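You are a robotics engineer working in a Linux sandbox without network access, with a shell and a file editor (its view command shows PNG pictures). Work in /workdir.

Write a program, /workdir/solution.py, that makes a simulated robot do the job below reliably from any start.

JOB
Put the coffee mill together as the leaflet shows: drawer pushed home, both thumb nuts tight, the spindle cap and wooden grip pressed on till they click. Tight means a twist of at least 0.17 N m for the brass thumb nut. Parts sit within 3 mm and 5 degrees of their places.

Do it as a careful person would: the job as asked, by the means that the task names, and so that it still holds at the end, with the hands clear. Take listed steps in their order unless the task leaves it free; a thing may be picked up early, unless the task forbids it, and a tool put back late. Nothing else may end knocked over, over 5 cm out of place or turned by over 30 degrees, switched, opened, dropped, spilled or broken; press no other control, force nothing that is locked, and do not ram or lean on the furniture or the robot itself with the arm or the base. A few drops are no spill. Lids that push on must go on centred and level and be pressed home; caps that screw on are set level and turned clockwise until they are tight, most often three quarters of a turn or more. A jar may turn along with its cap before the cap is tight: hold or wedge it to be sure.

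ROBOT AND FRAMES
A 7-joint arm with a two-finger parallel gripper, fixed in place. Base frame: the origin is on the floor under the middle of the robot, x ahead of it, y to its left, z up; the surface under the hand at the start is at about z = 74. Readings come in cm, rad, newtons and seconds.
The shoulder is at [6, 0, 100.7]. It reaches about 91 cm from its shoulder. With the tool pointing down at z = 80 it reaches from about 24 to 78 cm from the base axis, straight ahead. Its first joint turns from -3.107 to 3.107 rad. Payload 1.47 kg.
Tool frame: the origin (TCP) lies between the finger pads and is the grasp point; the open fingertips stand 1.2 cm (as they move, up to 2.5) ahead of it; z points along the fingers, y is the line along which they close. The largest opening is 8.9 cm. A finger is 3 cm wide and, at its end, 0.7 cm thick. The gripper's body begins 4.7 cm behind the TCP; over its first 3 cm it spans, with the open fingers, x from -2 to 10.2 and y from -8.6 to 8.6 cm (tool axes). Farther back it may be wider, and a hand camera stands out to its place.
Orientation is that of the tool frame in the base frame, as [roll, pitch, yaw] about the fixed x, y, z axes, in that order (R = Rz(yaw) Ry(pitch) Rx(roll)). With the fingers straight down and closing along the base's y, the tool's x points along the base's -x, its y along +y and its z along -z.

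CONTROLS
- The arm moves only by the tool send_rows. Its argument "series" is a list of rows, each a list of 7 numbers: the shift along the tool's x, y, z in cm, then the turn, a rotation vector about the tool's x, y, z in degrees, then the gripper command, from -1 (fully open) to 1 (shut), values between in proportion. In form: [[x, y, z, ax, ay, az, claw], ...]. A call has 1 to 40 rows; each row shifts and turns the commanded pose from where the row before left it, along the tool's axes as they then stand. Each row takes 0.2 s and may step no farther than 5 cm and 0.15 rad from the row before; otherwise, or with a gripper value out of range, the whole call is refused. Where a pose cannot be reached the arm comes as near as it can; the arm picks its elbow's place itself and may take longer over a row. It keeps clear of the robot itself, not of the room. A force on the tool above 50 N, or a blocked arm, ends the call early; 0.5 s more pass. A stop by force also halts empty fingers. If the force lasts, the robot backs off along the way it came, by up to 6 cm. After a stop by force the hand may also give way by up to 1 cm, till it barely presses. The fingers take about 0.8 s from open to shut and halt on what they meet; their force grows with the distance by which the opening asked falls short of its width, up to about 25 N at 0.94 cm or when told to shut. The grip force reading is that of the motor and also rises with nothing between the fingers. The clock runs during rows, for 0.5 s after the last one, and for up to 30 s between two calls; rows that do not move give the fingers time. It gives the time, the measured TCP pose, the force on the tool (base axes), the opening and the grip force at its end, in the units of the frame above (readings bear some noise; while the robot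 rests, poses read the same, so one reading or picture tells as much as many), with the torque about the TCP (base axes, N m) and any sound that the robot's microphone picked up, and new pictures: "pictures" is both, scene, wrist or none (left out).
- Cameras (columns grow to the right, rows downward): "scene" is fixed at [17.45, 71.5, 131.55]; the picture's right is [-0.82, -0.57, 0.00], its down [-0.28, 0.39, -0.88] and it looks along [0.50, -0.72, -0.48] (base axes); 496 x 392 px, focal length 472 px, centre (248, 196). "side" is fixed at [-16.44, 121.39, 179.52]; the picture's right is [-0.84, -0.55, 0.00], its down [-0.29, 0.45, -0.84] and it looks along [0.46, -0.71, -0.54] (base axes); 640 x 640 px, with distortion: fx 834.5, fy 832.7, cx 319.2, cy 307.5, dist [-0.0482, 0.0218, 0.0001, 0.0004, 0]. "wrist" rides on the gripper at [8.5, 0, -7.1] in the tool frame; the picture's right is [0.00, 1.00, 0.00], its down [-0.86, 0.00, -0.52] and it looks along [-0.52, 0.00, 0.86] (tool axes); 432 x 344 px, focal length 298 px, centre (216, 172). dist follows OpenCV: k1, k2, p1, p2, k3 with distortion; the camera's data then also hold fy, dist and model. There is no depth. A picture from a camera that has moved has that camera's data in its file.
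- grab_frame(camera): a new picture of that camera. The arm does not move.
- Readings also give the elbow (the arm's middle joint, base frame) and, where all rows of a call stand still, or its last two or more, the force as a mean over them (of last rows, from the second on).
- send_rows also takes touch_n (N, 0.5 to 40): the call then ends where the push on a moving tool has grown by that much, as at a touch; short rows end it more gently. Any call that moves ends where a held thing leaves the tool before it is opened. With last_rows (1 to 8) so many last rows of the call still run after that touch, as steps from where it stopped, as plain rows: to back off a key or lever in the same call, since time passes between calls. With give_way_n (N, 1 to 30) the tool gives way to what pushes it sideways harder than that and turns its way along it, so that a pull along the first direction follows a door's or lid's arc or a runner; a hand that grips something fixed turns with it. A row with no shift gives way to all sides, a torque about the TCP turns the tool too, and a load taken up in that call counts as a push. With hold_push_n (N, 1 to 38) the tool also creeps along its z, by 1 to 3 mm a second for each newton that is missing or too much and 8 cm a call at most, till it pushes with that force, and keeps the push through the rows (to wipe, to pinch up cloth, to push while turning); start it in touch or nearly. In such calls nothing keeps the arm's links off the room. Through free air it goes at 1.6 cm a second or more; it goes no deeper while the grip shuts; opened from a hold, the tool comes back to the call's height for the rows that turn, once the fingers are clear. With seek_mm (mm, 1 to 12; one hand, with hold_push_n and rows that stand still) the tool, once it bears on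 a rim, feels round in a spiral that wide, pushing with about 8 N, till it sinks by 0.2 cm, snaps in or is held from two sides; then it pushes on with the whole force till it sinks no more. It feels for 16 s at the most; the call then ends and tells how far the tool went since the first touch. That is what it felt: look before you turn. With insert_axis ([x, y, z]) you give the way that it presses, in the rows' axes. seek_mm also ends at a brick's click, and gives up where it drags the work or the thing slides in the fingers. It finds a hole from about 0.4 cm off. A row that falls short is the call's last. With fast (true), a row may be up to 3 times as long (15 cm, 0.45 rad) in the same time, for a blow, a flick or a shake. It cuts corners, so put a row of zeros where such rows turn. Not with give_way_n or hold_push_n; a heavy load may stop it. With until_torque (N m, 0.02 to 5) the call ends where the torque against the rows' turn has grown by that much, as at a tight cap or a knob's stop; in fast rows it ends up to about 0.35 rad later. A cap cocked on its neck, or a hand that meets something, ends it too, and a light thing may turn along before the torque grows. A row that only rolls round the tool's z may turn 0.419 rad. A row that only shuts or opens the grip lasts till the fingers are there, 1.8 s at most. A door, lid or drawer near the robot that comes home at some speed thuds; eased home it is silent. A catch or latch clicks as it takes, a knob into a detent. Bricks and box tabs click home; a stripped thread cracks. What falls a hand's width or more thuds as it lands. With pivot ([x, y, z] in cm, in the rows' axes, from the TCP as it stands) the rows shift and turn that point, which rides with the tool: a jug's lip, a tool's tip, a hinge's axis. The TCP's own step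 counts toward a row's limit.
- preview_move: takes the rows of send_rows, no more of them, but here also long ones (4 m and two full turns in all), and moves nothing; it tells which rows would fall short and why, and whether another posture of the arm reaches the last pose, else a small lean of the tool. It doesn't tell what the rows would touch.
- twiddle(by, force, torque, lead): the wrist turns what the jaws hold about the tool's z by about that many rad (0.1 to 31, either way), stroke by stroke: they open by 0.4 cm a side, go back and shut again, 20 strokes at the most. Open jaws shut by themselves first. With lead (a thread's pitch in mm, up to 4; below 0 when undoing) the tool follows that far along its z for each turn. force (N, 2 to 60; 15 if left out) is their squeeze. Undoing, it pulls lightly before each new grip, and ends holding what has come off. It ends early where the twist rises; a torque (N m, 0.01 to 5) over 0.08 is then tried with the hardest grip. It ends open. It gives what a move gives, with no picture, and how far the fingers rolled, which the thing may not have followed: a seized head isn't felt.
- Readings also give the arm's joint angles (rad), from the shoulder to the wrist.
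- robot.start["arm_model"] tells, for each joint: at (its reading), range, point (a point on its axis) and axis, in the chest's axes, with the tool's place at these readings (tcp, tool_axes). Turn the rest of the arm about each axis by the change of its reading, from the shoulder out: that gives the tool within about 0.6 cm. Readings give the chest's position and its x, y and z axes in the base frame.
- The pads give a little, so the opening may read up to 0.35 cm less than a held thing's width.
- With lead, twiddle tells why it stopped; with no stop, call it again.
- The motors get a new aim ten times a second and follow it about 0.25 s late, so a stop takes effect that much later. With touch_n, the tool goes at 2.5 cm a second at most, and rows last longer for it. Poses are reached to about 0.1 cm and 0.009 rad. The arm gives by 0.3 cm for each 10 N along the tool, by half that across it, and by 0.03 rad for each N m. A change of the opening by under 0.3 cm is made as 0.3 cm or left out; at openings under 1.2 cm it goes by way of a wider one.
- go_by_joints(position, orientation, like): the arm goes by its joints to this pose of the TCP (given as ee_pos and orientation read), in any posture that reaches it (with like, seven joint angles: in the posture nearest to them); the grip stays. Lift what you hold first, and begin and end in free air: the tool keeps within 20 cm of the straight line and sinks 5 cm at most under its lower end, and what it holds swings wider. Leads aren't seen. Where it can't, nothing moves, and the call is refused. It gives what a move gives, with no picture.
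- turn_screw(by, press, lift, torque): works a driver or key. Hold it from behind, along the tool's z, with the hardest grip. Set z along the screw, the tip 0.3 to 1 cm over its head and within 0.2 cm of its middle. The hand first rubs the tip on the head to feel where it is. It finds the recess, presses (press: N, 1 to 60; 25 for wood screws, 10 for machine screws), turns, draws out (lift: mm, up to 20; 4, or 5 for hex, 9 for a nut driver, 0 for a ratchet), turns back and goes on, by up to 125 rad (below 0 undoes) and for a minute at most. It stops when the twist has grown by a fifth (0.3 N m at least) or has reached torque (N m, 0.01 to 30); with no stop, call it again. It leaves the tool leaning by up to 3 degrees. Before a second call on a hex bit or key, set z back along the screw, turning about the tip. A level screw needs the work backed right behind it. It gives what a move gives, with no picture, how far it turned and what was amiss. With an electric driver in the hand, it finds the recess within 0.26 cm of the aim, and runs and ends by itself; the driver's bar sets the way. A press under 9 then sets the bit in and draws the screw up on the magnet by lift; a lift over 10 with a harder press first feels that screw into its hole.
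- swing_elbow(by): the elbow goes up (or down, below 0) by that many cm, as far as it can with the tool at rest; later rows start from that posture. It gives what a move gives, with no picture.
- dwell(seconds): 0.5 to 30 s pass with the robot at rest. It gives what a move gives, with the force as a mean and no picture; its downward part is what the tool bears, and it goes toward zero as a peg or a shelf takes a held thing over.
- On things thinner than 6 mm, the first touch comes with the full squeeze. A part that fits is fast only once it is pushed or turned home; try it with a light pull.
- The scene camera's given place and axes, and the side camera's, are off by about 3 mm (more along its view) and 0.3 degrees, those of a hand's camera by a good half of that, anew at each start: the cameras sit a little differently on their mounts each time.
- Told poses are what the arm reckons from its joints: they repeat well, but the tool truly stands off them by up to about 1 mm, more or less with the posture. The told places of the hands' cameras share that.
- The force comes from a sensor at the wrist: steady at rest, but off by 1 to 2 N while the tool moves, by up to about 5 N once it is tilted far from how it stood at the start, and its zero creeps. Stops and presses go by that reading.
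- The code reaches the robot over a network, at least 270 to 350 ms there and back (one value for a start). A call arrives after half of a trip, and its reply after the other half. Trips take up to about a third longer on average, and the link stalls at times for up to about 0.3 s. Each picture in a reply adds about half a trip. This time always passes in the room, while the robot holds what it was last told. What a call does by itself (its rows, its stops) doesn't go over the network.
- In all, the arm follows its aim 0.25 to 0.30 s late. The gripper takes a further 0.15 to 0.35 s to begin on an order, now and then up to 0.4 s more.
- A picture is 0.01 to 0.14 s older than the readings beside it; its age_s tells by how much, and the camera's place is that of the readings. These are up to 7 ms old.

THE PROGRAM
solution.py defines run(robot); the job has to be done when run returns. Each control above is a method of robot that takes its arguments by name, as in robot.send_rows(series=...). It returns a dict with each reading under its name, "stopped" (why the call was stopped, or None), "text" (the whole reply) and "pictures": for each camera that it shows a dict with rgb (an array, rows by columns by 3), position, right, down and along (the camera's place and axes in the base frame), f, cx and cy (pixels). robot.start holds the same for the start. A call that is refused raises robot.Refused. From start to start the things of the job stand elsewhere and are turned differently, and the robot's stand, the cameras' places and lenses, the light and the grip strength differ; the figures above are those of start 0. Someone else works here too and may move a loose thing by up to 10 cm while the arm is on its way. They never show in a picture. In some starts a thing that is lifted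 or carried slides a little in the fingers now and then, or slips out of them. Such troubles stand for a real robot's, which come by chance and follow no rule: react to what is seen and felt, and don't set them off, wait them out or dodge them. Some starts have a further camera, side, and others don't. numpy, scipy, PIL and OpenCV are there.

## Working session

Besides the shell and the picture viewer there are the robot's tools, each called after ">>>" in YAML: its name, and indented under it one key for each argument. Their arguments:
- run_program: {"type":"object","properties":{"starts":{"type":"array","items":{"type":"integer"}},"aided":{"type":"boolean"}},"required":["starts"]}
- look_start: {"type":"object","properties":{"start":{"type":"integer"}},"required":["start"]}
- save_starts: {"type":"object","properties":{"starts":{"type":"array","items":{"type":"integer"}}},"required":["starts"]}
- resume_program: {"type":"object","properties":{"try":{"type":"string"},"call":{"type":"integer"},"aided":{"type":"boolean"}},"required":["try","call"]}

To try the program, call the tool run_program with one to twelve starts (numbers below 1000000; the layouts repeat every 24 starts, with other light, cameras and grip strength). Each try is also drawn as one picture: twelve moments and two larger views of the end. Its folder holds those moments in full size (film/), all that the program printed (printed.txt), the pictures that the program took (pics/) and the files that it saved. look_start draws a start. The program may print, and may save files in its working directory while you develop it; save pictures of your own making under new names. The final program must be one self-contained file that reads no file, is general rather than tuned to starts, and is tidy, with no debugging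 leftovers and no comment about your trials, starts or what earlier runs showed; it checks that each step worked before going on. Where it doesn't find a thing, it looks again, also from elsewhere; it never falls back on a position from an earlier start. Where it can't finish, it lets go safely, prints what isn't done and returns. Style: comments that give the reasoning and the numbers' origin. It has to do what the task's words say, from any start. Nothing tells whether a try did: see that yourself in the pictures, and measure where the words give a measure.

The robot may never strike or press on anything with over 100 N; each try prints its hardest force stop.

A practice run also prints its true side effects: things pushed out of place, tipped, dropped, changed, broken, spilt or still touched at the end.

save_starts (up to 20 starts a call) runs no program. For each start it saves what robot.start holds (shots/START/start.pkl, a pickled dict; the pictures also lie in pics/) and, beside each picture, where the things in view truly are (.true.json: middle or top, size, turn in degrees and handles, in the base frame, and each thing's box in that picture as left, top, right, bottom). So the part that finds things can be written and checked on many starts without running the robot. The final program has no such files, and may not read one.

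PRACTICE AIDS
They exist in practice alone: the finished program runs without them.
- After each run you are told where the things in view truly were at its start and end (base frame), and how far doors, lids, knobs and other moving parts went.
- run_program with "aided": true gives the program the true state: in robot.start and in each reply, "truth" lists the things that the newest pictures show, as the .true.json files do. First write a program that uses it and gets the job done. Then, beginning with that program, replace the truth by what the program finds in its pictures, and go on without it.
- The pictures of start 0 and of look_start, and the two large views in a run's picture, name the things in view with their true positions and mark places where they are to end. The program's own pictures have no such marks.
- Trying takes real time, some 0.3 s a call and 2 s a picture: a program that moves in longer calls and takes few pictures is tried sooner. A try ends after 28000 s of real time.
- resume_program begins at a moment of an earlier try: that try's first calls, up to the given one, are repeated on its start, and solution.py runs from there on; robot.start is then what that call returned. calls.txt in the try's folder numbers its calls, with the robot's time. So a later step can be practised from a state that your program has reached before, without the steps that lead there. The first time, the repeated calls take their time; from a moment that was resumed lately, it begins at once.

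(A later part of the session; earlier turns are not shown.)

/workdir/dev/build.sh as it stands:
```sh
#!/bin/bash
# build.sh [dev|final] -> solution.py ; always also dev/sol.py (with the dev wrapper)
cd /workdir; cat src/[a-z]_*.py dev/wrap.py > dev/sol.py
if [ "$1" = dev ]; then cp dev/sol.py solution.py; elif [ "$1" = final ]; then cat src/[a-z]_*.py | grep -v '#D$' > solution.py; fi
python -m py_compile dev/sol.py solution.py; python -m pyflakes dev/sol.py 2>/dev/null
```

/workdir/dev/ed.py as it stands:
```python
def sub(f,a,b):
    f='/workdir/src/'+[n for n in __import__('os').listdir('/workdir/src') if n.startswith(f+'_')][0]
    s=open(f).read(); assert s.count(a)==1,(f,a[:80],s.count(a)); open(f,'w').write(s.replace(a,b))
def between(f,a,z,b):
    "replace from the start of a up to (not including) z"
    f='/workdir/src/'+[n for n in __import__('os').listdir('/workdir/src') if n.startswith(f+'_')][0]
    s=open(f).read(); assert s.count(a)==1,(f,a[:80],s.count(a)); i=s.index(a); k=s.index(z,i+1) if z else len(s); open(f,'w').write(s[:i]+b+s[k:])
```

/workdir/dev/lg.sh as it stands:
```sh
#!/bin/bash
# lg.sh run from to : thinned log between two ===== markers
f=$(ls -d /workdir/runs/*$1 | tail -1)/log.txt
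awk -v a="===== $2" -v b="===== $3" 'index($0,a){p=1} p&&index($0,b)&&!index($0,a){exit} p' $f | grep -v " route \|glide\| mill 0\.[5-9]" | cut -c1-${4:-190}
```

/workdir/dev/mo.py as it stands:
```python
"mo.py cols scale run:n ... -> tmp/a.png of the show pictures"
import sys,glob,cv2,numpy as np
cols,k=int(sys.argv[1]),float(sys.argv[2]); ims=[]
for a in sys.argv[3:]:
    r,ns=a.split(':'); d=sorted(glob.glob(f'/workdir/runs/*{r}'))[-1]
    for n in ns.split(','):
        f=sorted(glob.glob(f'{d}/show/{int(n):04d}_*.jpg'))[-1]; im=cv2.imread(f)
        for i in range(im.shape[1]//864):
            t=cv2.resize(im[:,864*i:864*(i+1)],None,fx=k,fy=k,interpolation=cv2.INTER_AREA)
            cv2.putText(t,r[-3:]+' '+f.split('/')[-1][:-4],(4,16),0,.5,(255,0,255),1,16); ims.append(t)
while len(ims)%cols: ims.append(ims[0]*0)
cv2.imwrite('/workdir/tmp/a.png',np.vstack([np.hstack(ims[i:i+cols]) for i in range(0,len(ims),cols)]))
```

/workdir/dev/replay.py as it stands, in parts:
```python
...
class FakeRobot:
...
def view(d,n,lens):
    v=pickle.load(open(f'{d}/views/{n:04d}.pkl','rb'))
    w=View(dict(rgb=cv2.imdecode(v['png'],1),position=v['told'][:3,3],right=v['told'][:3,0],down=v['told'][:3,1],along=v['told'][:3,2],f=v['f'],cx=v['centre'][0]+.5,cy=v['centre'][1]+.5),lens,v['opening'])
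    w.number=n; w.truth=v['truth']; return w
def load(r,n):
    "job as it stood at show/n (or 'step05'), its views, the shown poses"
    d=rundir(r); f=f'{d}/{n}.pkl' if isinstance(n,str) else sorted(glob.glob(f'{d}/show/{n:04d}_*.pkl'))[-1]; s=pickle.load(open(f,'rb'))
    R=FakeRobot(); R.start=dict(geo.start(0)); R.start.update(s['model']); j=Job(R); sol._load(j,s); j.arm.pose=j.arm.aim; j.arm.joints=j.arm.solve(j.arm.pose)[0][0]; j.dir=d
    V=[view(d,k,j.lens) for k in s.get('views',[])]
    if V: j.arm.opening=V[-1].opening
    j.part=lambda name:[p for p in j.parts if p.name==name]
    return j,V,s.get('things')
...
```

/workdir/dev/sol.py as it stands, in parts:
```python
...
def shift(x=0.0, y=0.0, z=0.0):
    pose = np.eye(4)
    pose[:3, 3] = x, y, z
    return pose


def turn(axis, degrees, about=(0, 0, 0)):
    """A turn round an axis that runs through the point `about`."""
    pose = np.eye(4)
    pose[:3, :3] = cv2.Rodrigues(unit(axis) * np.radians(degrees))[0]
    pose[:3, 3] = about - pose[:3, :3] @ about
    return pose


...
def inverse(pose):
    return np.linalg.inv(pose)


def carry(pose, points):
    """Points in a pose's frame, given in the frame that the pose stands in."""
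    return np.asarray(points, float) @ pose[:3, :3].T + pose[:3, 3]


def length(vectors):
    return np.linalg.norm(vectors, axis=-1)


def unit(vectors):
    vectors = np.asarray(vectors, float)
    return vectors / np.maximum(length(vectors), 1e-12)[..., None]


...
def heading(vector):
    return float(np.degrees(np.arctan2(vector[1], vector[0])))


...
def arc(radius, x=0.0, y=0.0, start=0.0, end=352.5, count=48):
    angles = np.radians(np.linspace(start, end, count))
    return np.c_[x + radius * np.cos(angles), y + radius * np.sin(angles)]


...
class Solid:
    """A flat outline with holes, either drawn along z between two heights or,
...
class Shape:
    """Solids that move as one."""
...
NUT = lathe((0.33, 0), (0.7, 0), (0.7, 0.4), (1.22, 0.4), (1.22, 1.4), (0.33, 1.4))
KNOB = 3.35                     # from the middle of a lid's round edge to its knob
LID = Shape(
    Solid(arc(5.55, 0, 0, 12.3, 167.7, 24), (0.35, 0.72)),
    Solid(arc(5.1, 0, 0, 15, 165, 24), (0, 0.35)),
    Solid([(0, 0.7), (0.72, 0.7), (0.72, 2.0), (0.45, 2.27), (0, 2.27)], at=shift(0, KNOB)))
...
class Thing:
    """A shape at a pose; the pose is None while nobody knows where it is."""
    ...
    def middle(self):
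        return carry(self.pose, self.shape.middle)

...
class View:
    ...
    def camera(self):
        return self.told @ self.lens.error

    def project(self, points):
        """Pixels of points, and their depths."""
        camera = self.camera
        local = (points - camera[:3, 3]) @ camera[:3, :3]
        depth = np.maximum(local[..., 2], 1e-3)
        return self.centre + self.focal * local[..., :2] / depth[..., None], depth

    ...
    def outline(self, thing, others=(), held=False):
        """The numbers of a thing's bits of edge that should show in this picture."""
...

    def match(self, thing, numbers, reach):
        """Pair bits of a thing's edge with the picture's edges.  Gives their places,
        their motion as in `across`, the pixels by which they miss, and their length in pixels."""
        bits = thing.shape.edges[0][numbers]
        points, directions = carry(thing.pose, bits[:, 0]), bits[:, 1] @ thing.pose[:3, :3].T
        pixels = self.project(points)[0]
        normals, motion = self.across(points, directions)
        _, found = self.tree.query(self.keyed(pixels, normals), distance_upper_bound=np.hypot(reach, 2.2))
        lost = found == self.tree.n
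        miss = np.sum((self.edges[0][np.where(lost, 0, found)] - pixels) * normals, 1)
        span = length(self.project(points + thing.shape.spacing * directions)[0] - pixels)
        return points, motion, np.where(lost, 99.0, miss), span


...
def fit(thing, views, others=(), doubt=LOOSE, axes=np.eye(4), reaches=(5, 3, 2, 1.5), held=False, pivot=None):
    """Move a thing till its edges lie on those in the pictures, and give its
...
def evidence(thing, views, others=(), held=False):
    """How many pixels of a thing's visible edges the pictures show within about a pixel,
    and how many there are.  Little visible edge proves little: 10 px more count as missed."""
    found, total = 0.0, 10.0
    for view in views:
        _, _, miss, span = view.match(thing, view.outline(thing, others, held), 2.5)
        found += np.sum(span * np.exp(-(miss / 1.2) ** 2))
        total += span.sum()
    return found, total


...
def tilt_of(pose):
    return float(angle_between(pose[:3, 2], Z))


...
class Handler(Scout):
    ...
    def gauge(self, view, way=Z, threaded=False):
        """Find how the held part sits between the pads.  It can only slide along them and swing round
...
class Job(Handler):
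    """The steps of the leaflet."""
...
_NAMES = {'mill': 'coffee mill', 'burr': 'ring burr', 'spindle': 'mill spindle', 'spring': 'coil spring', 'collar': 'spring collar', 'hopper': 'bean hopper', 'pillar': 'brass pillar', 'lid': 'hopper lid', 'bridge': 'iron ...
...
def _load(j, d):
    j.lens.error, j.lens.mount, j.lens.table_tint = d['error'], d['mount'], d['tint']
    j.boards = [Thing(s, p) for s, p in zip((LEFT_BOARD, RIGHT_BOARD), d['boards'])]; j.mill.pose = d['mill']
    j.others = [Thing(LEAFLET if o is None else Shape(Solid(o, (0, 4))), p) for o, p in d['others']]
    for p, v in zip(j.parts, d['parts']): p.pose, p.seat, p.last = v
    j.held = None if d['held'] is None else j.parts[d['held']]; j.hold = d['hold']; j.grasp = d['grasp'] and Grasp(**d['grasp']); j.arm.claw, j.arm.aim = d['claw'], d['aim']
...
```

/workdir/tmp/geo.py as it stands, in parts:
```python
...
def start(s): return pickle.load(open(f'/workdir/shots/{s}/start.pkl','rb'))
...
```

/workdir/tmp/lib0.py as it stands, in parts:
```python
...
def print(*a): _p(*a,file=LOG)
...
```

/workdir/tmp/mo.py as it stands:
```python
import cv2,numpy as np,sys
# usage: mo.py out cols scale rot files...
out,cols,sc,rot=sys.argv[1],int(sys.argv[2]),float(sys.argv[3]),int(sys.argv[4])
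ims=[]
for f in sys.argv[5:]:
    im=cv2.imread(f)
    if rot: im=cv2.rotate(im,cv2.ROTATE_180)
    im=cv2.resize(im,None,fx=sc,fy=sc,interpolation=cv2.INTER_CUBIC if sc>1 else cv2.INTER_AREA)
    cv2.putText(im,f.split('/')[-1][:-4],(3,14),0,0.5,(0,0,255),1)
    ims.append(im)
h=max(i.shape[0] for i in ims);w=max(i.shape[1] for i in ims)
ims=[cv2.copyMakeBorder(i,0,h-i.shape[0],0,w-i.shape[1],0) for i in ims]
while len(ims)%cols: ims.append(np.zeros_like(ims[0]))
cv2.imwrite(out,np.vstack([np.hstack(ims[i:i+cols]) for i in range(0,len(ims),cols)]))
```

View /workdir/tmp/a.png

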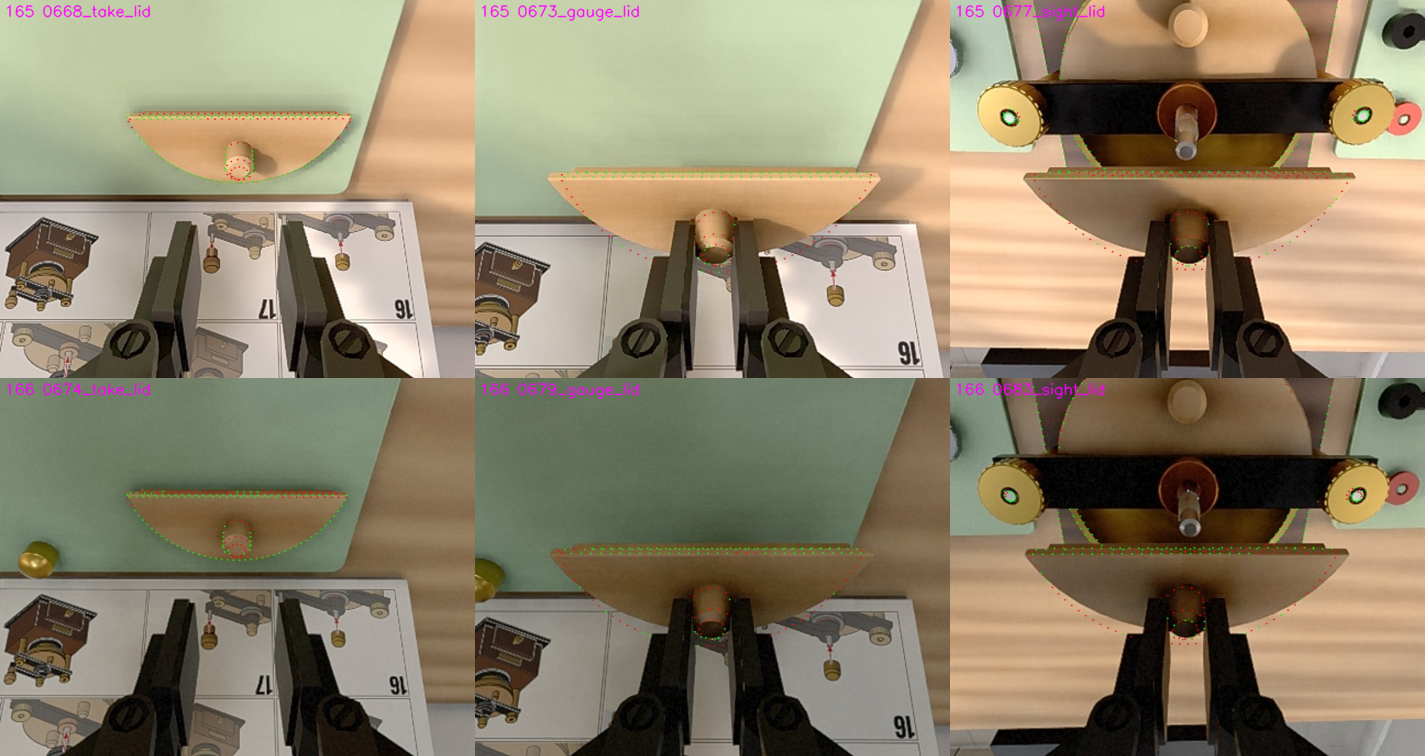

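```bash
cd /workdir; cat dev/replay.py | head -40; python - <<'EOF'
import pickle,cv2,numpy as np,glob
ims=[]
for r,n,box in (('037_start165',672,(50,130,390,260)),('037_start165',673,(50,130,390,260)),('037_start165',677,(50,130,390,260)),('037_start165',668,(90,70,350,190))):
    try: d=pickle.load(open(f'runs/{r}/views/{n:04d}.pkl','rb'))
    except Exception: continue
    im=cv2.imdecode(d['png'],1)[...,::-1]; x0,y0,x1,y1=box
    ims.append(cv2.resize(im[y0:y1,x0:x1],(1360,int(1360*(y1-y0)/(x1-x0))),interpolation=cv2.INTER_CUBIC))
cv2.imwrite('tmp/a.png',np.vstack([ims[0],ims[-1]]))
EOF
```

```text
import sys,glob,pickle; sys.path.insert(0,'/workdir/dev'); sys.path.insert(0,'/workdir/tmp')
import sol; from sol import *
import geo; from geo import tile
class FakeRobot:
    class Refused(Exception): pass
def rundir(r):
    return sorted(glob.glob(f'/workdir/runs/*{r}'))[-1]
def view(d,n,lens):
    v=pickle.load(open(f'{d}/views/{n:04d}.pkl','rb'))
    w=View(dict(rgb=cv2.imdecode(v['png'],1),position=v['told'][:3,3],right=v['told'][:3,0],down=v['told'][:3,1],along=v['told'][:3,2],f=v['f'],cx=v['centre'][0]+.5,cy=v['centre'][1]+.5),lens,v['opening'])
    w.number=n; w.truth=v['truth']; return w
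def load(r,n):
    "job as it stood at show/n (or 'step05'), its views, the shown poses"
    d=rundir(r); f=f'{d}/{n}.pkl' if isinstance(n,str) else sorted(glob.glob(f'{d}/show/{n:04d}_*.pkl'))[-1]; s=pickle.load(open(f,'rb'))
    R=FakeRobot(); R.start=dict(geo.start(0)); R.start.update(s['model']); j=Job(R); sol._load(j,s); j.arm.pose=j.arm.aim; j.arm.joints=j.arm.solve(j.arm.pose)[0][0]; j.dir=d
    V=[view(d,k,j.lens) for k in s.get('views',[])]
    if V: j.arm.opening=V[-1].opening
    j.part=lambda name:[p for p in j.parts if p.name==name]
    return j,V,s.get('things')
def draw(views,things,others=(),held=False,k=2):
    return [cv2.resize(sol._draw(v,things,list(others),held),None,fx=k/2,fy=k/2,interpolation=cv2.INTER_CUBIC) for v in views]
sol._log=sys.stdout; sol.SHOW=lambda *a,**k:None
import resource,atexit; atexit.register(lambda:print('peak MB',resource.getrusage(0).ru_maxrss//1024))
```

View /workdir/tmp/a.png

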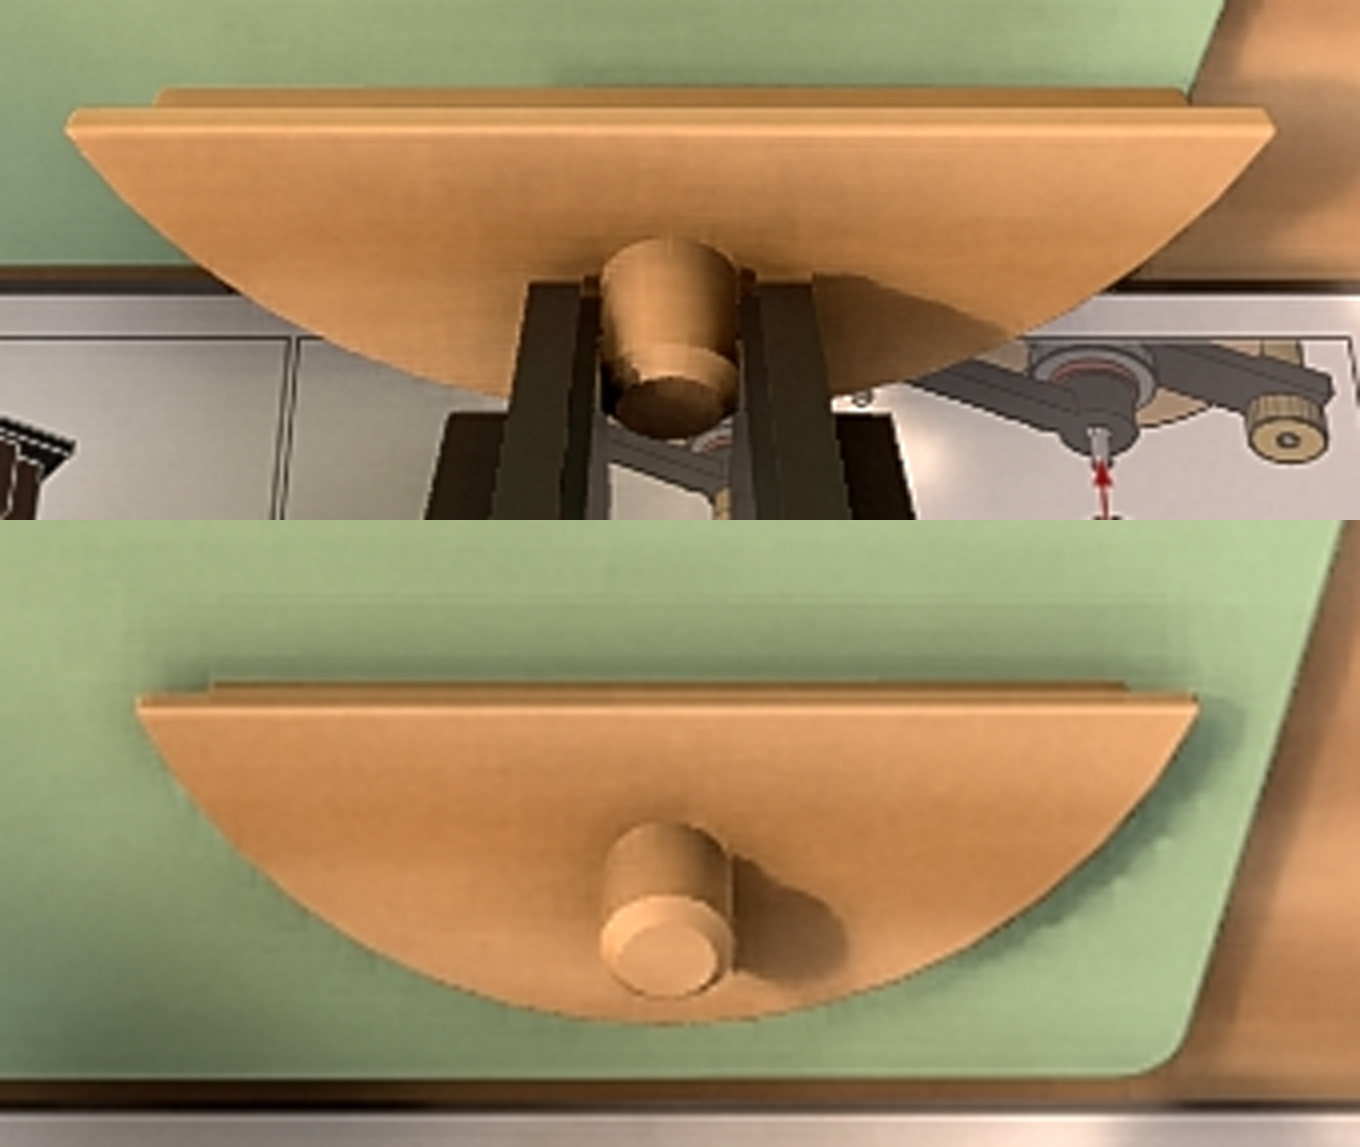

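```bash
cd /workdir; export OMP_NUM_THREADS=1 OPENBLAS_NUM_THREADS=1; cat > dev/t_lid.py <<'EOF'
import sys; sys.path.insert(0,'/workdir/dev')
from replay import *
sol._log=None
G=[]
for d in sorted(glob.glob('/workdir/runs/037*')):
    r=d.split('/')[-1]; C=sorted(glob.glob(d+'/show/*_confirm_lid.pkl'))[:2]; Tk=sorted(glob.glob(d+'/show/*_take_lid.pkl'))[:2]; Ga=sorted(glob.glob(d+'/show/*_gauge_lid.pkl'))
    for c,t in zip(C,Tk):
        j,V,T=load(r,int(c[-20:-16])); j2,V2,T2=load(r,int(t[-17:-13]))
        p=T2[0]
        if tilt_of(p)>6 or length(p[:3,3]-T[0][:3,3])>.5: continue
        mid=carry(p,LID.middle); tr=min([x for x in V2[0].truth if x['name']=='hopper lid'],key=lambda x:length(x['centre']-mid))
        if tr['tilt']>0: continue
        q=shift(*mid[:2],74.8)@turn(Z,heading(p[:3,0]))@shift(*-LID.middle[:2])
        G.append([V+V2,q,tr])
print(len(G))
def make(P):
    R,c,z0,z1,r,c2,kr,kt,kb,kz,ky=P
    a=np.degrees(np.arcsin(c/R)); b=np.degrees(np.arcsin(c2/r))
    return Shape(Solid(arc(R,0,0,a,180-a,24),(z0,z1)),Solid(arc(r,0,0,b,180-b,24),(0,z0)),Solid([(0,z1-.02),(kr,z1-.02),(kr,kz),(kb,kt),(0,kt)],at=shift(0,ky)))
def ev(P,keep=False):
    s=make(P); out=[]
    for g in G:
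        t=Thing(s,g[1]); fit(t,g[0],(),(.3,.3,.03,.001,.001,3),reaches=(2,1.5))
        f=0;tot=0
        for v in g[0]:
            _,_,miss,span=v.match(t,v.outline(t),2.5); f+=np.sum(span*np.exp(-(miss/.9)**2)); tot+=span.sum()
        out.append(f/tot)
        if keep: g[1]=t.pose
    return np.mean(out)
P=np.array([5.55,1.18,.35,.72,5.1,1.32,.72,2.27,.45,2.0,3.35]); best=ev(P,True); print(best)
for step in (.12,.06,.06,.03,.03):
    for k in range(1,len(P)):
        for sg in (1,-1):
            ok=False
            while True:
                Q=P.copy(); Q[k]+=sg*step
                if Q[5]<Q[1]-1e-6: break
                e=ev(Q)
                if e>best+2e-4: P,best,ok=Q,e,True
                else: break
            if ok: break
    best=ev(P,True); print(step,P,round(best,4),flush=True)
s=make(P)
for g in G[:24]:
    t=Thing(s,g[1]); w=fit(t,g[0][:2],(),(1,1,.5,15,15,15)); t0=Thing(LID,g[1]); w0=fit(t0,g[0][:2],(),(1,1,.5,15,15,15)); print(round(w,2),round(tilt_of(t.pose),1),t.middle-g[2]['centre'],'old',round(w0,2),round(tilt_of(t0.pose),1))
EOF
time python dev/t_lid.py
```

```text
24
0.6235125926197224
0.12 [5.55 1.18 0.47 0.72 5.1  1.32 0.6  2.27 0.45 2.   3.35] 0.6335
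0.06 [5.55 1.18 0.41 0.72 5.04 1.26 0.66 2.33 0.51 1.94 3.29] 0.667
0.06 [5.55 1.18 0.47 0.72 5.1  1.26 0.72 2.27 0.51 2.   3.29] 0.6839
0.03 [5.55 1.18 0.44 0.72 5.1  1.29 0.69 2.27 0.51 2.   3.29] 0.7002
0.03 [5.55 1.18 0.44 0.72 5.1  1.29 0.69 2.27 0.51 2.   3.26] 0.7004
0.75 0.3 [0.06 0.14 0.04] old 0.7 0.6
0.81 0.1 [-0.01  0.16  0.07] old 0.8 1.3
0.78 0.4 [-0.03  0.02  0.07] old 0.72 1.0
0.76 0.2 [-0.03  0.03  0.09] old 0.69 0.6
0.82 0.3 [-0.09 -0.05  0.05] old 0.82 0.5
0.75 1.6 [-0.06  0.01  0.04] old 0.69 0.5
0.8 0.5 [ 0.   -0.    0.05] old 0.72 0.9
0.79 0.3 [-0.01 -0.04  0.08] old 0.75 1.2
0.76 0.4 [0.03 0.05 0.08] old 0.71 1.2
0.72 1.0 [0.01 0.11 0.09] old 0.66 1.2
0.79 0.9 [-0.12  0.09  0.05] old 0.73 0.5
0.73 1.5 [-0.06  0.08  0.04] old 0.68 2.6
0.87 0.4 [-0.03  0.04  0.01] old 0.81 1.3
0.7 0.4 [0.03 0.02 0.03] old 0.63 0.9
0.87 0.6 [-0.05  0.11  0.08] old 0.81 1.9
0.75 1.3 [-0.04  0.16  0.09] old 0.67 1.0
0.84 0.6 [-0.07 -0.01  0.08] old 0.79 2.0
0.71 0.4 [-0.07  0.09  0.08] old 0.66 1.0
0.88 0.7 [-0.08 -0.07  0.02] old 0.8 1.6
0.85 0.4 [-0.06 -0.06  0.03] old 0.76 0.4
0.83 0.3 [-0.02  0.11  0.08] old 0.81 1.0
0.8 0.2 [0.01 0.15 0.02] old 0.76 0.9
0.8 0.5 [0.05 0.03 0.05] old 0.72 0.8
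0.77 0.3 [0.03 0.03 0.07] old 0.73 1.2
peak MB 236
real	0m38.074s
user	0m37.790s
sys	0m0.132s
```

```bash
cd /workdir; cat dev/t_gauge.py; for s in 164 165 166 167 172 173 175 176 179 180 183 184; do grep -A1 " gauge " runs/037_start$s/log.txt | awk -v s=$s '/ gauge /{g=$0} /true/{ if (match($0,/tilt [0-9]+ /)) {t=substr($0,RSTART+5,RLENGTH-6)+0; m=$NF+0; if (t>90) t=180-t; if (m>90) m=180-m; d=t-m; if (d<0) d=-d; split($0,a,"mine-true"); gsub(/[\[\]]/," ",a[2]); split(a[2],e," "); n=sqrt(e[1]^2+e[2]^2+e[3]^2); if (d>4 || n>0.3) print s, substr(g,1,95), "| err", n, "tilt", t, m}}'; done
```

```text
import sys; sys.path.insert(0,'/workdir/dev')
from replay import *
import os
sol._log=None
def stats(thing,view,others):
    _,_,miss,span=view.match(thing,view.outline(thing,others,True),2.5)
    return np.sum(span*np.exp(-(miss/1.2)**2)),span.sum()
out=[]
for r in sys.argv[2:]:
    d=rundir(r); prev=None; names=sorted(os.listdir(d+'/show'))
    for f in names:
        if not f.endswith('.pkl'): continue
        n=int(f[:4])
        if '_take_' in f: prev=None; lastview=None
        if '_gauge_' not in f: continue
        s=pickle.load(open(f'{d}/show/{f}','rb'))
        R=FakeRobot(); R.start=dict(geo.start(0)); R.start.update(s['model']); j=Job(R); sol._load(j,s)
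        v=view(d,s['views'][0],j.lens); part=j.held; after=j.hold
        hold=inverse(j.grasp.tool) if prev is None else prev
        way=Z if prev is not None else np.cross(carry(v.tool@hold,part.shape.middle)-v.camera[:3,3],v.tool[:3,1])
        tool,others=v.tool,j.things()
        pinch=carry(j.grasp.tool,(finger_reach(j.grasp.width)-0.6)*Z)
        fixed,axes=unit(np.cross(tool[:3,1],way)),np.eye(4)
        axes[:3,:3]=np.transpose([fixed,tool[:3,1],np.cross(fixed,tool[:3,1])])
        def refined(pose,slide,swing):
            g=Thing(part.shape,pose); return fit(g,[v],others,(0.001,0.1,slide,1,swing,1),axes,(3,2,1.5),True,pinch),g.pose
        worth,pose=refined(tool@hold,.15,1.5)
        offsets=lattice(3.5,0.12,fixed,axes[:3,2]); bias=0.12*np.sqrt(2*np.abs(offsets@fixed)+0.15*np.abs(offsets@axes[:3,2])); found=[]
        for swing in range(-60,61,4):
            sw=turn(tool[:3,1],swing,carry(pose,pinch))@pose
            sc=v.sweep(part.shape,sw,offsets,True)-bias-0.001*abs(swing); found.append((sc.max(),shift(*offsets[sc.argmax()])@sw))
        slid=max((refined(g,.3,3) for _,g in sorted(found,key=first)[-3:]),key=first)
        true=[x for x in v.truth if x['name']==sol._NAMES[part.name]]
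        def err(p):
            if not true: return (-1,-1)
            m=carry(p,part.shape.middle); x=min(true,key=lambda x:length(x['centre']-m)); t=tilt_of(p); t=min(t,180-t); tt=min(x['tilt'],180-x['tilt'])
            return round(length(m-x['centre']),2),round(abs(t-tt))
        dm=length(carry(pose,part.shape.middle)-carry(slid[1],part.shape.middle)); da=np.degrees(length(rotation_vector(inverse(pose)@slid[1])))
        a,b=stats(Thing(part.shape,pose),v,others),stats(Thing(part.shape,slid[1]),v,others)
        out.append(dict(r=r,n=n,name=part.name,first=prev is None,w=worth,s=slid[0],dm=dm,da=da,a=a,b=b,ea=err(pose),eb=err(slid[1]),vn=v.number,lastview=lastview,hold=hold))
        prev=after; lastview=v.number
pickle.dump(out,open(f'tmp/gauge{sys.argv[1]}.pkl','wb'))
165 1331.6 #673 gauge lid 1636 [0.52, 0.57, 0.54, 0.55, 0.46] [0.   0.02 0.16] [ -0.07 -17.69   0.0 | err 0.187883 tilt 0 14.7
165 1339.6 #677 gauge lid 1556 [0.5, 0.43, 0.31, 0.37, 0.4] [-0.    0.06 -0.01] [-1.2   3.23 -0.56] | err 0.167631 tilt 15 3.5
166 1265.2 #679 gauge lid 1577 [0.53, 0.55, 0.47, 0.5, 0.5] [0.   0.   0.15] [  1.26 -17.03   0.44] | err 0.194679 tilt 0 14.2
166 1272.6 #683 gauge lid 1510 [0.5, 0.44, 0.4, 0.44, 0.42] [0.   0.07 0.  ] [0.03 2.5  0.03] 1.41 | err 0.242074 tilt 14 2.5
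167 1477.2 #798 gauge lid 1498 [0.54, 0.49, 0.55, 0.49, 0.5] [-0.01  0.11  0.31] [  2.85 -11.52   1 | err 0.338969 tilt 0 12.4
167 1484.7 #802 gauge lid 1253 [0.45, 0.44, 0.39, 0.42, 0.41] [-0.    0.02 -0.06] [ 0.32 -3.76  0.4 | err 0.2995 tilt 12 3.8
173 1516.1 #754 gauge lid 1598 [0.47, 0.22, 0.52, 0.42, 0.42] [ 0.    0.02 -0.27] [-1.11  7.56 -1.1 | err 0.234094 tilt 0 10.4
173 1524.1 #758 gauge lid 1550 [0.27, 0.29, 0.28, 0.29, 0.19] [0.   0.03 0.22] [  1.33 -13.74   0.0 | err 0.315911 tilt 11 13.8
175 1299.2 #705 gauge lid 1492 [0.5, 0.45, 0.24, 0.41, 0.44] [ 0.03 -0.05  0.04] [-0.23  2.42 -0.41 | err 0.113578 tilt 0 5
180 1378.9 #747 gauge crank 539 [0.51, 0.35, 0.19, 0.38, 0.26] [-0.01 -0.05 -0.06] [-0.61 -4.88  0. | err 0.376032 tilt 0 4.8
180 1384.6 #750 gauge crank 539 [0.49, 0.32, 0.33, 0.34, 0.35] [-0.  0. -0.] [ 0.24 -1.99  0.01] 2. | err 0.491325 tilt 5 1.8
183  485.5 #257 gauge spring 296 [0.51, 0.34, 0.41, 0.42, 0.4] [-0.02 -0.03  0.02] [-0.    0.15 -0. | err 0.205183 tilt 3 7.5
183  492.6 #261 gauge spring 309 [0.64, 0.33, 0.49, 0.42, 0.53] [ 0.   -0.01  0.16] [0.   0.12 0.   | err 0.106301 tilt 7 0.1
```

```bash
cd /workdir; export OMP_NUM_THREADS=1 OPENBLAS_NUM_THREADS=1; cat > dev/t_gauge.py <<'EOF'
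"t_gauge.py tag names runs... : redo all gauges, compare with the truth"
import sys; sys.path.insert(0,'/workdir/dev')
from replay import *
import os
sol._log=None
out={}; only=sys.argv[2].split(',')
for d in [d for r in sys.argv[3:] for d in sorted(glob.glob(f'/workdir/runs/{r}*'))]:
    prev=None; count=0
    for f in sorted(os.listdir(d+'/show')):
        if not f.endswith('.pkl'): continue
        n=int(f[:4])
        if '_take_' in f: prev=None; count=0
        if '_gauge_' not in f or not (only==['all'] or f[11:-4] in only) or count>2: continue
        s=pickle.load(open(f'{d}/show/{f}','rb')); count+=1
        R=FakeRobot(); R.start=dict(geo.start(0)); R.start.update(s['model']); j=Job(R); sol._load(j,s)
        v=view(d,s['views'][0],j.lens); part=j.held
        true=[x for x in v.truth if x['name']==sol._NAMES[part.name]]
        j.hold=inverse(j.grasp.tool) if prev is None else prev
        way=Z if prev is not None else np.cross(carry(v.tool@j.hold,part.shape.middle)-v.camera[:3,3],v.tool[:3,1])
        j.gauge(v,way); prev=j.hold
        if not true: continue
        x=min(true,key=lambda x:length(x['centre']-part.middle)); t=tilt_of(part.pose)
        out[d[-12:],n,part.name]=(length(part.middle-x['centre']),abs(min(t,180-t)-min(x['tilt'],180-x['tilt'])),j.gauged)
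pickle.dump(out,open(f'/workdir/tmp/gauge{sys.argv[1]}.pkl','wb'))
for name in sorted({k[2] for k in out}):
    e=np.array([v for k,v in out.items() if k[2]==name]); print(name,len(e),'pos med %.2f p90 %.2f'%tuple(np.percentile(e[:,0],(50,90))),'tilt med %.1f p90 %.1f'%tuple(np.percentile(e[:,1],(50,90))),'ungauged',int((e[:,2]==0).sum()),'bad',[(k[0][2:3]+k[0][-3:],k[1],round(v[0],1),round(v[1])) for k,v in out.items() if k[2]==name and (v[0]>.35 or v[1]>4.5)][:14])
EOF
bash dev/build.sh; (time python dev/t_gauge.py old all 037 034) 2>&1 | cut -c1-420
```

```text
bridge 79 pos med 0.09 p90 0.14 tilt med 0.4 p90 1.2 ungauged 0 bad []
burr 53 pos med 0.14 p90 0.22 tilt med 0.7 p90 1.1 ungauged 0 bad []
bush 81 pos med 0.11 p90 0.17 tilt med 0.9 p90 1.9 ungauged 0 bad []
collar 48 pos med 0.09 p90 0.16 tilt med 0.7 p90 1.6 ungauged 0 bad []
crank 44 pos med 0.15 p90 0.29 tilt med 0.8 p90 3.1 ungauged 0 bad [('7173', 857, 0.4, 1), ('7180', 747, 0.4, 5), ('7180', 750, 0.5, 3), ('4162', 957, 0.5, 6)]
drawer 68 pos med 0.15 p90 0.35 tilt med 0.5 p90 3.2 ungauged 0 bad [('7176', 99, 0.4, 4), ('4144', 115, 1.1, 14), ('4144', 120, 1.1, 14), ('4150', 96, 0.6, 4), ('4150', 125, 0.5, 3), ('4150', 154, 0.6, 4), ('4156', 113, 0.4, 0)]
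hopper 72 pos med 0.10 p90 0.17 tilt med 0.3 p90 0.5 ungauged 0 bad []
lid 137 pos med 0.13 p90 0.22 tilt med 0.7 p90 2.4 ungauged 0 bad [('7166', 679, 0.2, 8), ('7172', 691, 0.3, 11), ('7172', 695, 0.2, 7), ('7175', 705, 0.2, 9), ('4153', 667, 0.4, 2), ('4153', 694, 0.3, 10), ('4154', 732, 0.2, 5), ('4162', 756, 0.1, 6)]
nut 4 pos med 6.23 p90 12.89 tilt med 3.3 p90 3.5 ungauged 0 bad [('4144', 481, 12.3, 3), ('4161', 524, 13.1, 3)]
pillar 101 pos med 0.12 p90 0.19 tilt med 0.5 p90 0.9 ungauged 0 bad []
spindle 75 pos med 0.13 p90 0.22 tilt med 0.8 p90 1.6 ungauged 0 bad []
spring 48 pos med 0.15 p90 0.23 tilt med 0.8 p90 6.2 ungauged 0 bad [('7165', 228, 0.2, 6), ('7165', 231, 0.2, 7), ('7183', 257, 0.3, 5), ('7183', 261, 0.2, 7), ('4157', 277, 0.1, 6), ('4157', 280, 0.1, 5), ('4163', 203, 0.1, 9), ('4163', 206, 0.1, 9)]
washer 44 pos med 0.09 p90 0.15 tilt med 1.1 p90 1.7 ungauged 0 bad []
wheel 44 pos med 0.09 p90 0.13 tilt med 0.6 p90 1.5 ungauged 0 bad []
peak MB 141

real	6m51.169s
user	5m50.111s
sys	0m58.550s
```

```bash
cd /workdir; export OMP_NUM_THREADS=1 OPENBLAS_NUM_THREADS=1; cat > tmp/e4.py <<'EOF'
import sys; sys.path.insert(0,'/workdir/dev')
from ed import *
sub('d','''        _, _, miss, span = view.match(thing, view.outline(thing, others, held), 2.5)
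''','''        points, motion, miss, span = view.match(thing, view.outline(thing, others, held), 2.5)
        if held:                # else a plate would always seem to fit best edge-on
            span = span / view.overlap(points, motion, span)
''')
sub('d','''    def match(self, thing, numbers, reach):''','''    def overlap(self, points, motion, span):
        """For each of some bits of edge, how many of them fall on the same spot of the same line."""
        pixels, normals = self.project(points)[0], unit(motion @ self.camera[:3, :2])
        across, along = (pixels @ way.T - np.sum(pixels * way, 1) for way in (normals, normals[:, ::-1] * [1, -1]))
        shares = np.exp(-(across / 2) ** 2) * np.maximum(0, 1 - np.abs(along) / (span[:, None] + 1e-6))
        return np.maximum(1, np.sum(shares * (np.abs(normals @ normals.T) > 0.9), 0))

    def match(self, thing, numbers, reach):''')
between('c','KNOB = 3.35','WHEEL =','''KNOB = 3.3                      # from the middle of a lid's round edge to its knob
LID = Shape(
    Solid(arc(5.55, 0, 0, 12.4, 167.6, 24), (0.4, 0.72)),
    Solid(arc(5.0, 0, 0, 13.8, 166.2, 24), (0, 0.4)),
    Solid([(0, 0.7), (0.7, 0.7), (0.7, 2.0), (0.5, 2.27), (0, 2.27)], at=shift(0, KNOB)))
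''')
EOF
python tmp/e4.py; bash dev/build.sh; (time python dev/t_gauge.py new lid 037 034) 2>&1 | cut -c1-420 & (python dev/t_gauge.py new2 drawer,crank 037 034) 2>&1 | cut -c1-420; wait
```

```text
crank 44 pos med 0.15 p90 0.29 tilt med 0.8 p90 3.1 ungauged 0 bad [('7173', 857, 0.4, 1), ('7180', 747, 0.4, 5), ('7180', 750, 0.5, 3), ('4162', 957, 0.5, 6)]
drawer 68 pos med 0.15 p90 0.31 tilt med 0.5 p90 1.2 ungauged 0 bad [('7176', 99, 0.4, 4), ('4144', 115, 1.1, 14), ('4144', 120, 1.1, 14), ('4156', 113, 0.6, 1)]
peak MB 117
lid 137 pos med 0.12 p90 0.22 tilt med 0.7 p90 1.8 ungauged 0 bad [('7175', 780, 0.2, 6), ('4162', 858, 0.2, 7)]
peak MB 110

real	0m47.080s
user	0m39.741s
sys	0m6.886s
```

```bash
cd /workdir; bash dev/lg.sh 037_start180 crank cap 170 | head -24;  bash dev/lg.sh 034_start144 drawer burr 170 | grep -A1 gauge | head; python dev/mo.py 3 0.55 037_start180:747,750 034_start144:115
```

```text
1352.7 #733 ===== crank cpu 70
1362.7 #739 confirm crank [0.6, 0.61, 0.31] [ 59.41 -37.04  76.47] 2
1362.7 #739       true crank handle [59.5, -36.9, 76.4] tilt 0 yaw 129.0 mine-true [-0.09 -0.14  0.07] tilt 1.9
1362.7 #739 plan crank 3.5 (0.7, 2, 0)
1369.6 #742 take crank 0.61 0.73 True [-0.    0.   -0.01]
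1369.6 #742       true crank handle [59.5, -36.9, 76.4] tilt 0 yaw 129.0 mine-true [-0.09 -0.13  0.06] tilt 0.7
1376.9 #745 grip 2.39 2.4 [ 0.03  0.06 -0.01]
1378.9 #747 gauge crank 539 [0.51, 0.35, 0.19, 0.38, 0.26] [-0.01 -0.05 -0.06] [-0.61 -4.88  0.63] 2.39
1378.9 #747       true crank handle [59.5, -36.9, 79.4] tilt 0 yaw 129.0 mine-true [-0.01 -0.18  0.33] tilt 4.8
1384.6 #750 gauge crank 539 [0.49, 0.32, 0.33, 0.34, 0.35] [-0.  0. -0.] [ 0.24 -1.99  0.01] 2.39
1384.6 #750       true crank handle [56.1, -20.0, 96.7] tilt 5 yaw -85.0 mine-true [-0.03  0.02  0.49] tilt 1.8
1384.6 #750 guide spindle [0.53 0.52] [-0.06 -0.04 18.99] [ 0.1   0.33 -0.02]
1384.6 #750       true crank handle [56.1, -20.0, 96.7] tilt 5 yaw -85.0 mine-true [-0.03  0.02  0.49] tilt 1.8
1384.6 #750       true mill spindle [55.8, -16.0, 86.6] tilt 0 yaw -117.0 mine-true [-0.05  0.02  0.05] tilt 0.3
1390.6 #752 gate 19.3 0 18.56 [ 0.6 -0.2 -0.8] [-0.    0.03]
1397.5 #756 stall? 18.07 16.55 [ 0.6 -0.7  0.3]
1416.6 #761 stall? 16.64 16.55 [ 0.2 -0.3  0.6]
1416.6 #761 lowered 16.64 16.55 [ 0.2 -0.3  0.6]
1428.0 #769 guide spindle [0.63 0.67] [-0.03 -0.02 19.  ] [ 0.08 -0.16  0.  ]
1428.0 #769 examine crank [0.69, 0.7] short 0.10 aside 0.05 askew 4.0
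1428.0 #769       true crank handle [56.1, -20.0, 91.9] tilt 4 yaw -84.0 mine-true [-0.   -0.16  0.1 ] tilt 3.8
 203.7 #115 gauge drawer [0.25, 0.73, 0.51, 0.36, 0.71] [-0.03 -0.01 -1.15] [ 0.39 13.37  0.22] 0.47
 203.7 #115       true mill drawer [73.2, -55.0, 79.8] tilt 5 yaw 104.0 mine-true [-0.07  0.06 -1.03] tilt 18.5
--
 212.5 #120 gauge drawer [0.85, 0.72, 0.73, 0.67, 0.44] [0.02 0.03 0.04] [ 0.48 -0.37  0.14] 0.47
 212.5 #120       true mill drawer [37.7, -33.8, 83.8] tilt 22 yaw -40.0 mine-true [ 0.31 -0.23 -0.96] tilt 35.0
--
 248.2 #138 gauge drawer [0.56, 0.3, 0.32, 0.37, 0.48] [-0.02  0.04  0.04] [ 0.22 -0.06  0.29] 0.99
 248.2 #138       true mill drawer [39.0, -33.9, 79.4] tilt 0 yaw -37.0 mine-true [ 0.03 -0.07 -0.07] tilt 1.1
 254.9 #142 gauge drawer [0.65, 0.36, 0.33, 0.37, 0.53] [ 0.04 -0.    0.07] [-0.51 -0.42  0.32] 0.99
 254.9 #142       true mill drawer [41.4, -10.6, 80.3] tilt 3 yaw -90.0 mine-true [-0.01 -0.12  0.02] tilt 2.5
```

View /workdir/tmp/a.png

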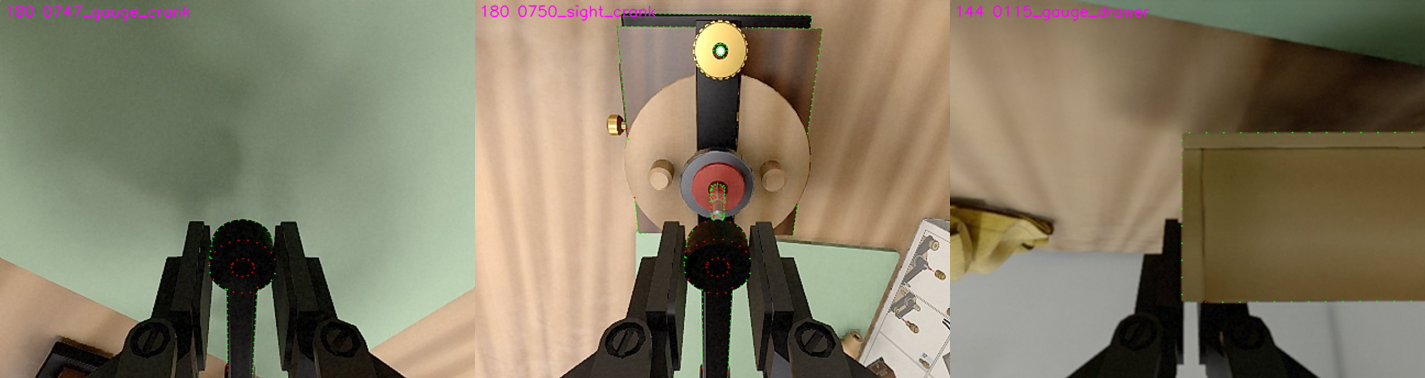

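```bash
cd /workdir; bash dev/lg.sh 037_start179 grip zzz 170 | head -12; python dev/mo.py 4 0.45 037_start165:719 037_start166:739 037_start179:$(ls runs/037_start179/show | grep confirm_grip.jpg | head -1 | cut -c1-4)
```

```text
1758.3 #931 ===== grip cpu 98
1767.4 #937 guide crank [0.58 0.58] [-0.07 -0.19 19.11] [-0.03  3.05 -0.73]
1778.2 #944 confirm grip [0.58, 0.0, 0.59] [ 75.14 -53.23  75.02] 74
1778.2 #944 plan grip 24.0 None
1778.2 #944 TROUBLE the fingers can't get at the grip
1808.6 #955 guide crank [0.58 0.58] [-0.07 -0.18 19.14] [ 0.29  3.25 -0.85]
1821.1 #962 confirm grip [0.64, 0.34, 0.64] [ 75.11 -53.2   75.09] 74
1821.1 #962 plan grip 24.0 None
1821.1 #962 TROUBLE the fingers can't get at the grip
1853.8 #974 guide crank [0.57 0.57] [-0.08 -0.22 19.07] [-0.05  2.88 -0.55]
1864.6 #981 confirm grip [0.62, 0.0, 0.63] [ 75.13 -53.22  75.03] 74
1864.6 #981 plan grip 24.0 None
```

View /workdir/tmp/a.png

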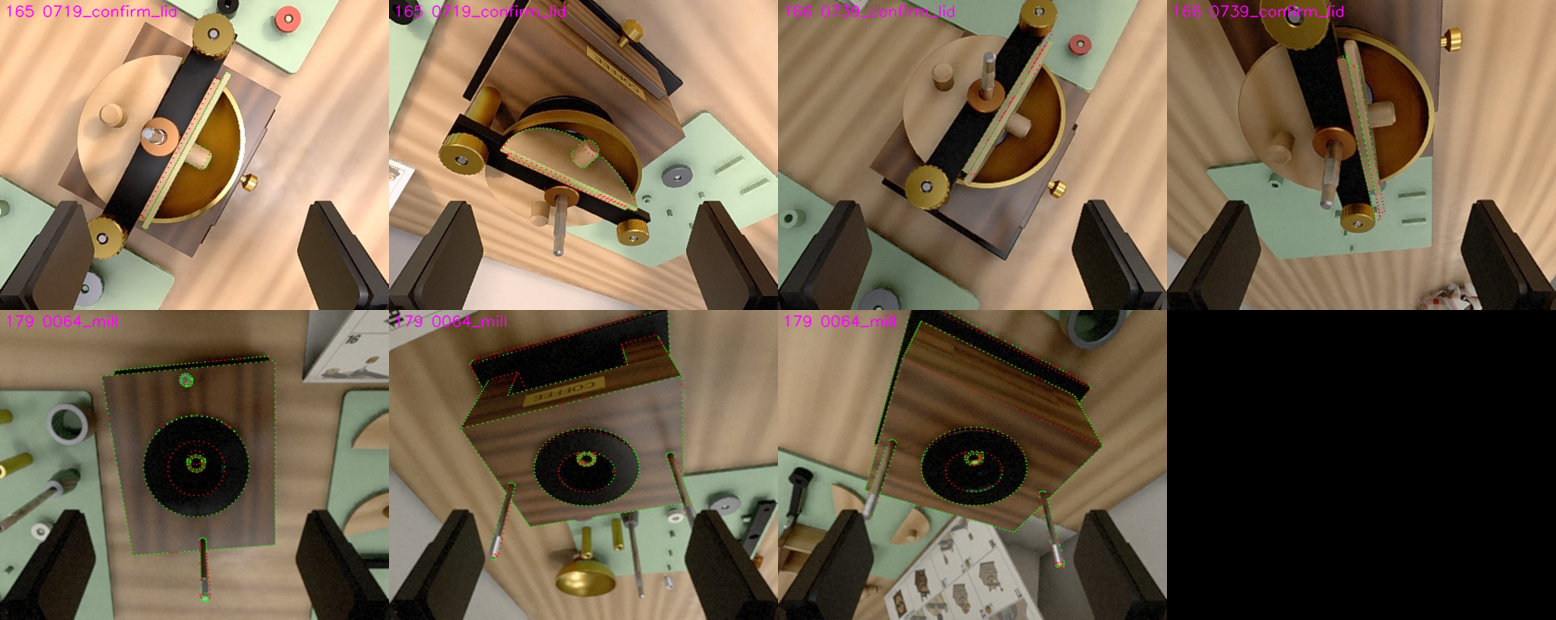

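```bash
cd /workdir; python - <<'EOF'
import pickle,glob,numpy as np
np.set_printoptions(precision=1,suppress=True)
for d in sorted(glob.glob('runs/03[347]_start*')):
    s=pickle.load(open(d+'/step00.pkl','rb')) if glob.glob(d+'/step00.pkl') else None
    if not s: continue
    p=s['parts'][-1][0]; st=int(d.split('start')[1])
    if p is None: print(st%24,d[5:],None); continue
    m=p[:3,3]+2*p[:3,2]
    print(st%24,d[5:],m,'r %.0f'%np.hypot(m[0]-6,m[1]),'axis',p[:3,2])
EOF
grep -n "grip\|missing" runs/037_start179/log.txt | grep -v " grip [0-9]" | head -8 | cut -c1-200
```

```text
0 033_start120 [ 48.9 -47.5  75.4] r 64 axis [-0.6  0.8  0.1]
3 033_start123 [ 59.7 -38.2  76.2] r 66 axis [ 0.8 -0.6  0. ]
4 033_start124 [ 50.8 -45.2  76.2] r 64 axis [ 0.6 -0.8  0. ]
5 033_start125 [ 47.  -34.8  75.5] r 54 axis [-0.8  0.6 -0.1]
7 033_start127 [ 66.7 -40.6  76.2] r 73 axis [0.2 1.  0.1]
8 033_start128 [ 52.8 -56.2  76. ] r 73 axis [ 0.9 -0.3  0.1]
11 033_start131 [ 75.2 -53.3  75.5] r 87 axis [-0.9 -0.4  0.3]
13 033_start133 [ 49.6 -43.2  76.2] r 61 axis [1.  0.1 0.1]
15 033_start135 [ 50.8 -25.2  75.4] r 51 axis [ 0.1 -1.   0. ]
16 033_start136 [ 51.7 -32.   76.2] r 56 axis [-0.8  0.6  0.1]
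0 034_start144 [ 48.8 -47.6  75.4] r 64 axis [-0.6  0.8  0. ]
1 034_start145 [ 58.7 -37.3  76.3] r 65 axis [ 0.6 -0.8  0. ]
2 034_start146 [ 58.5 -33.5  76.2] r 62 axis [-0.6 -0.8  0. ]
6 034_start150 [ 46.7 -56.3  75.4] r 69 axis [-0.4  0.9  0.3]
9 034_start153 [ 58.4 -48.7  76.2] r 72 axis [-1.   0.1  0. ]
10 034_start154 [ 52.7 -44.   76.2] r 64 axis [0.3 1.  0.1]
12 034_start156 [ 76.8 -44.1  76.2] r 83 axis [-0.3 -1.   0.1]
13 034_start157 [ 49.6 -43.2  76.3] r 61 axis [1.  0.1 0. ]
14 034_start158 [ 42.3 -46.8  75.2] r 59 axis [-0.5 -0.9  0.2]
17 034_start161 [ 59.4 -42.9  76.2] r 68 axis [ 0.8 -0.6  0. ]
18 034_start162 [ 59.1 -51.4  76.3] r 74 axis [-1.  -0.2  0. ]
19 034_start163 [ 56.9 -33.4  76.2] r 61 axis [-0.6  0.8  0. ]
20 037_start164 [ 56.9 -30.1  76.2] r 59 axis [-1.  0.  0.]
21 037_start165 [ 55.9 -39.   76.1] r 63 axis [-0.1  1.   0.1]
22 037_start166 [ 54.  -36.2  76.2] r 60 axis [-0.5  0.8 -0. ]
23 037_start167 [ 53.1 -32.3  76.2] r 57 axis [-1.   0.2  0. ]
4 037_start172 [ 50.9 -45.1  76.3] r 64 axis [ 0.6 -0.8  0. ]
5 037_start173 [ 47.  -34.7  75.5] r 54 axis [-0.8  0.6 -0.1]
7 037_start175 [ 66.7 -40.6  76.2] r 73 axis [0.2 1.  0. ]
8 037_start176 [ 52.8 -56.2  76.2] r 73 axis [ 0.9 -0.3  0.1]
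11 037_start179 [ 75.1 -53.2  75.1] r 87 axis [-0.8 -0.5  0.3]
12 037_start180 [ 76.7 -44.2  76.2] r 83 axis [-0.3 -1.   0.1]
15 037_start183 [ 50.8 -25.2  75.4] r 51 axis [ 0.1 -1.   0. ]
16 037_start184 [ 51.9 -32.   76.2] r 56 axis [-0.8  0.6  0. ]
27: 100.6 #56 search grip None
28: 100.6 #56 suspects grip [(0.54, array([ 75., -53.,  75.])), (0.29, array([96.,  1., 76.])), (0.27, array([97.,  9., 76.])), (0.23, array([82., -1., 77.]))]
31: 119.7 #64 confirm grip [0.59, 0.0, 0.61] [ 75.13 -53.25  75.05] 74
32: 119.7 #64 lens [-0.04  0.14 -0.11] [ 0.16 -0.09 -0.06] missing []
961:1758.3 #931 ===== grip cpu 98
969:1778.2 #944 confirm grip [0.58, 0.0, 0.59] [ 75.14 -53.23  75.02] 74
971:1778.2 #944 TROUBLE the fingers can't get at the grip
982:1821.1 #962 confirm grip [0.64, 0.34, 0.64] [ 75.11 -53.2   75.09] 74
```

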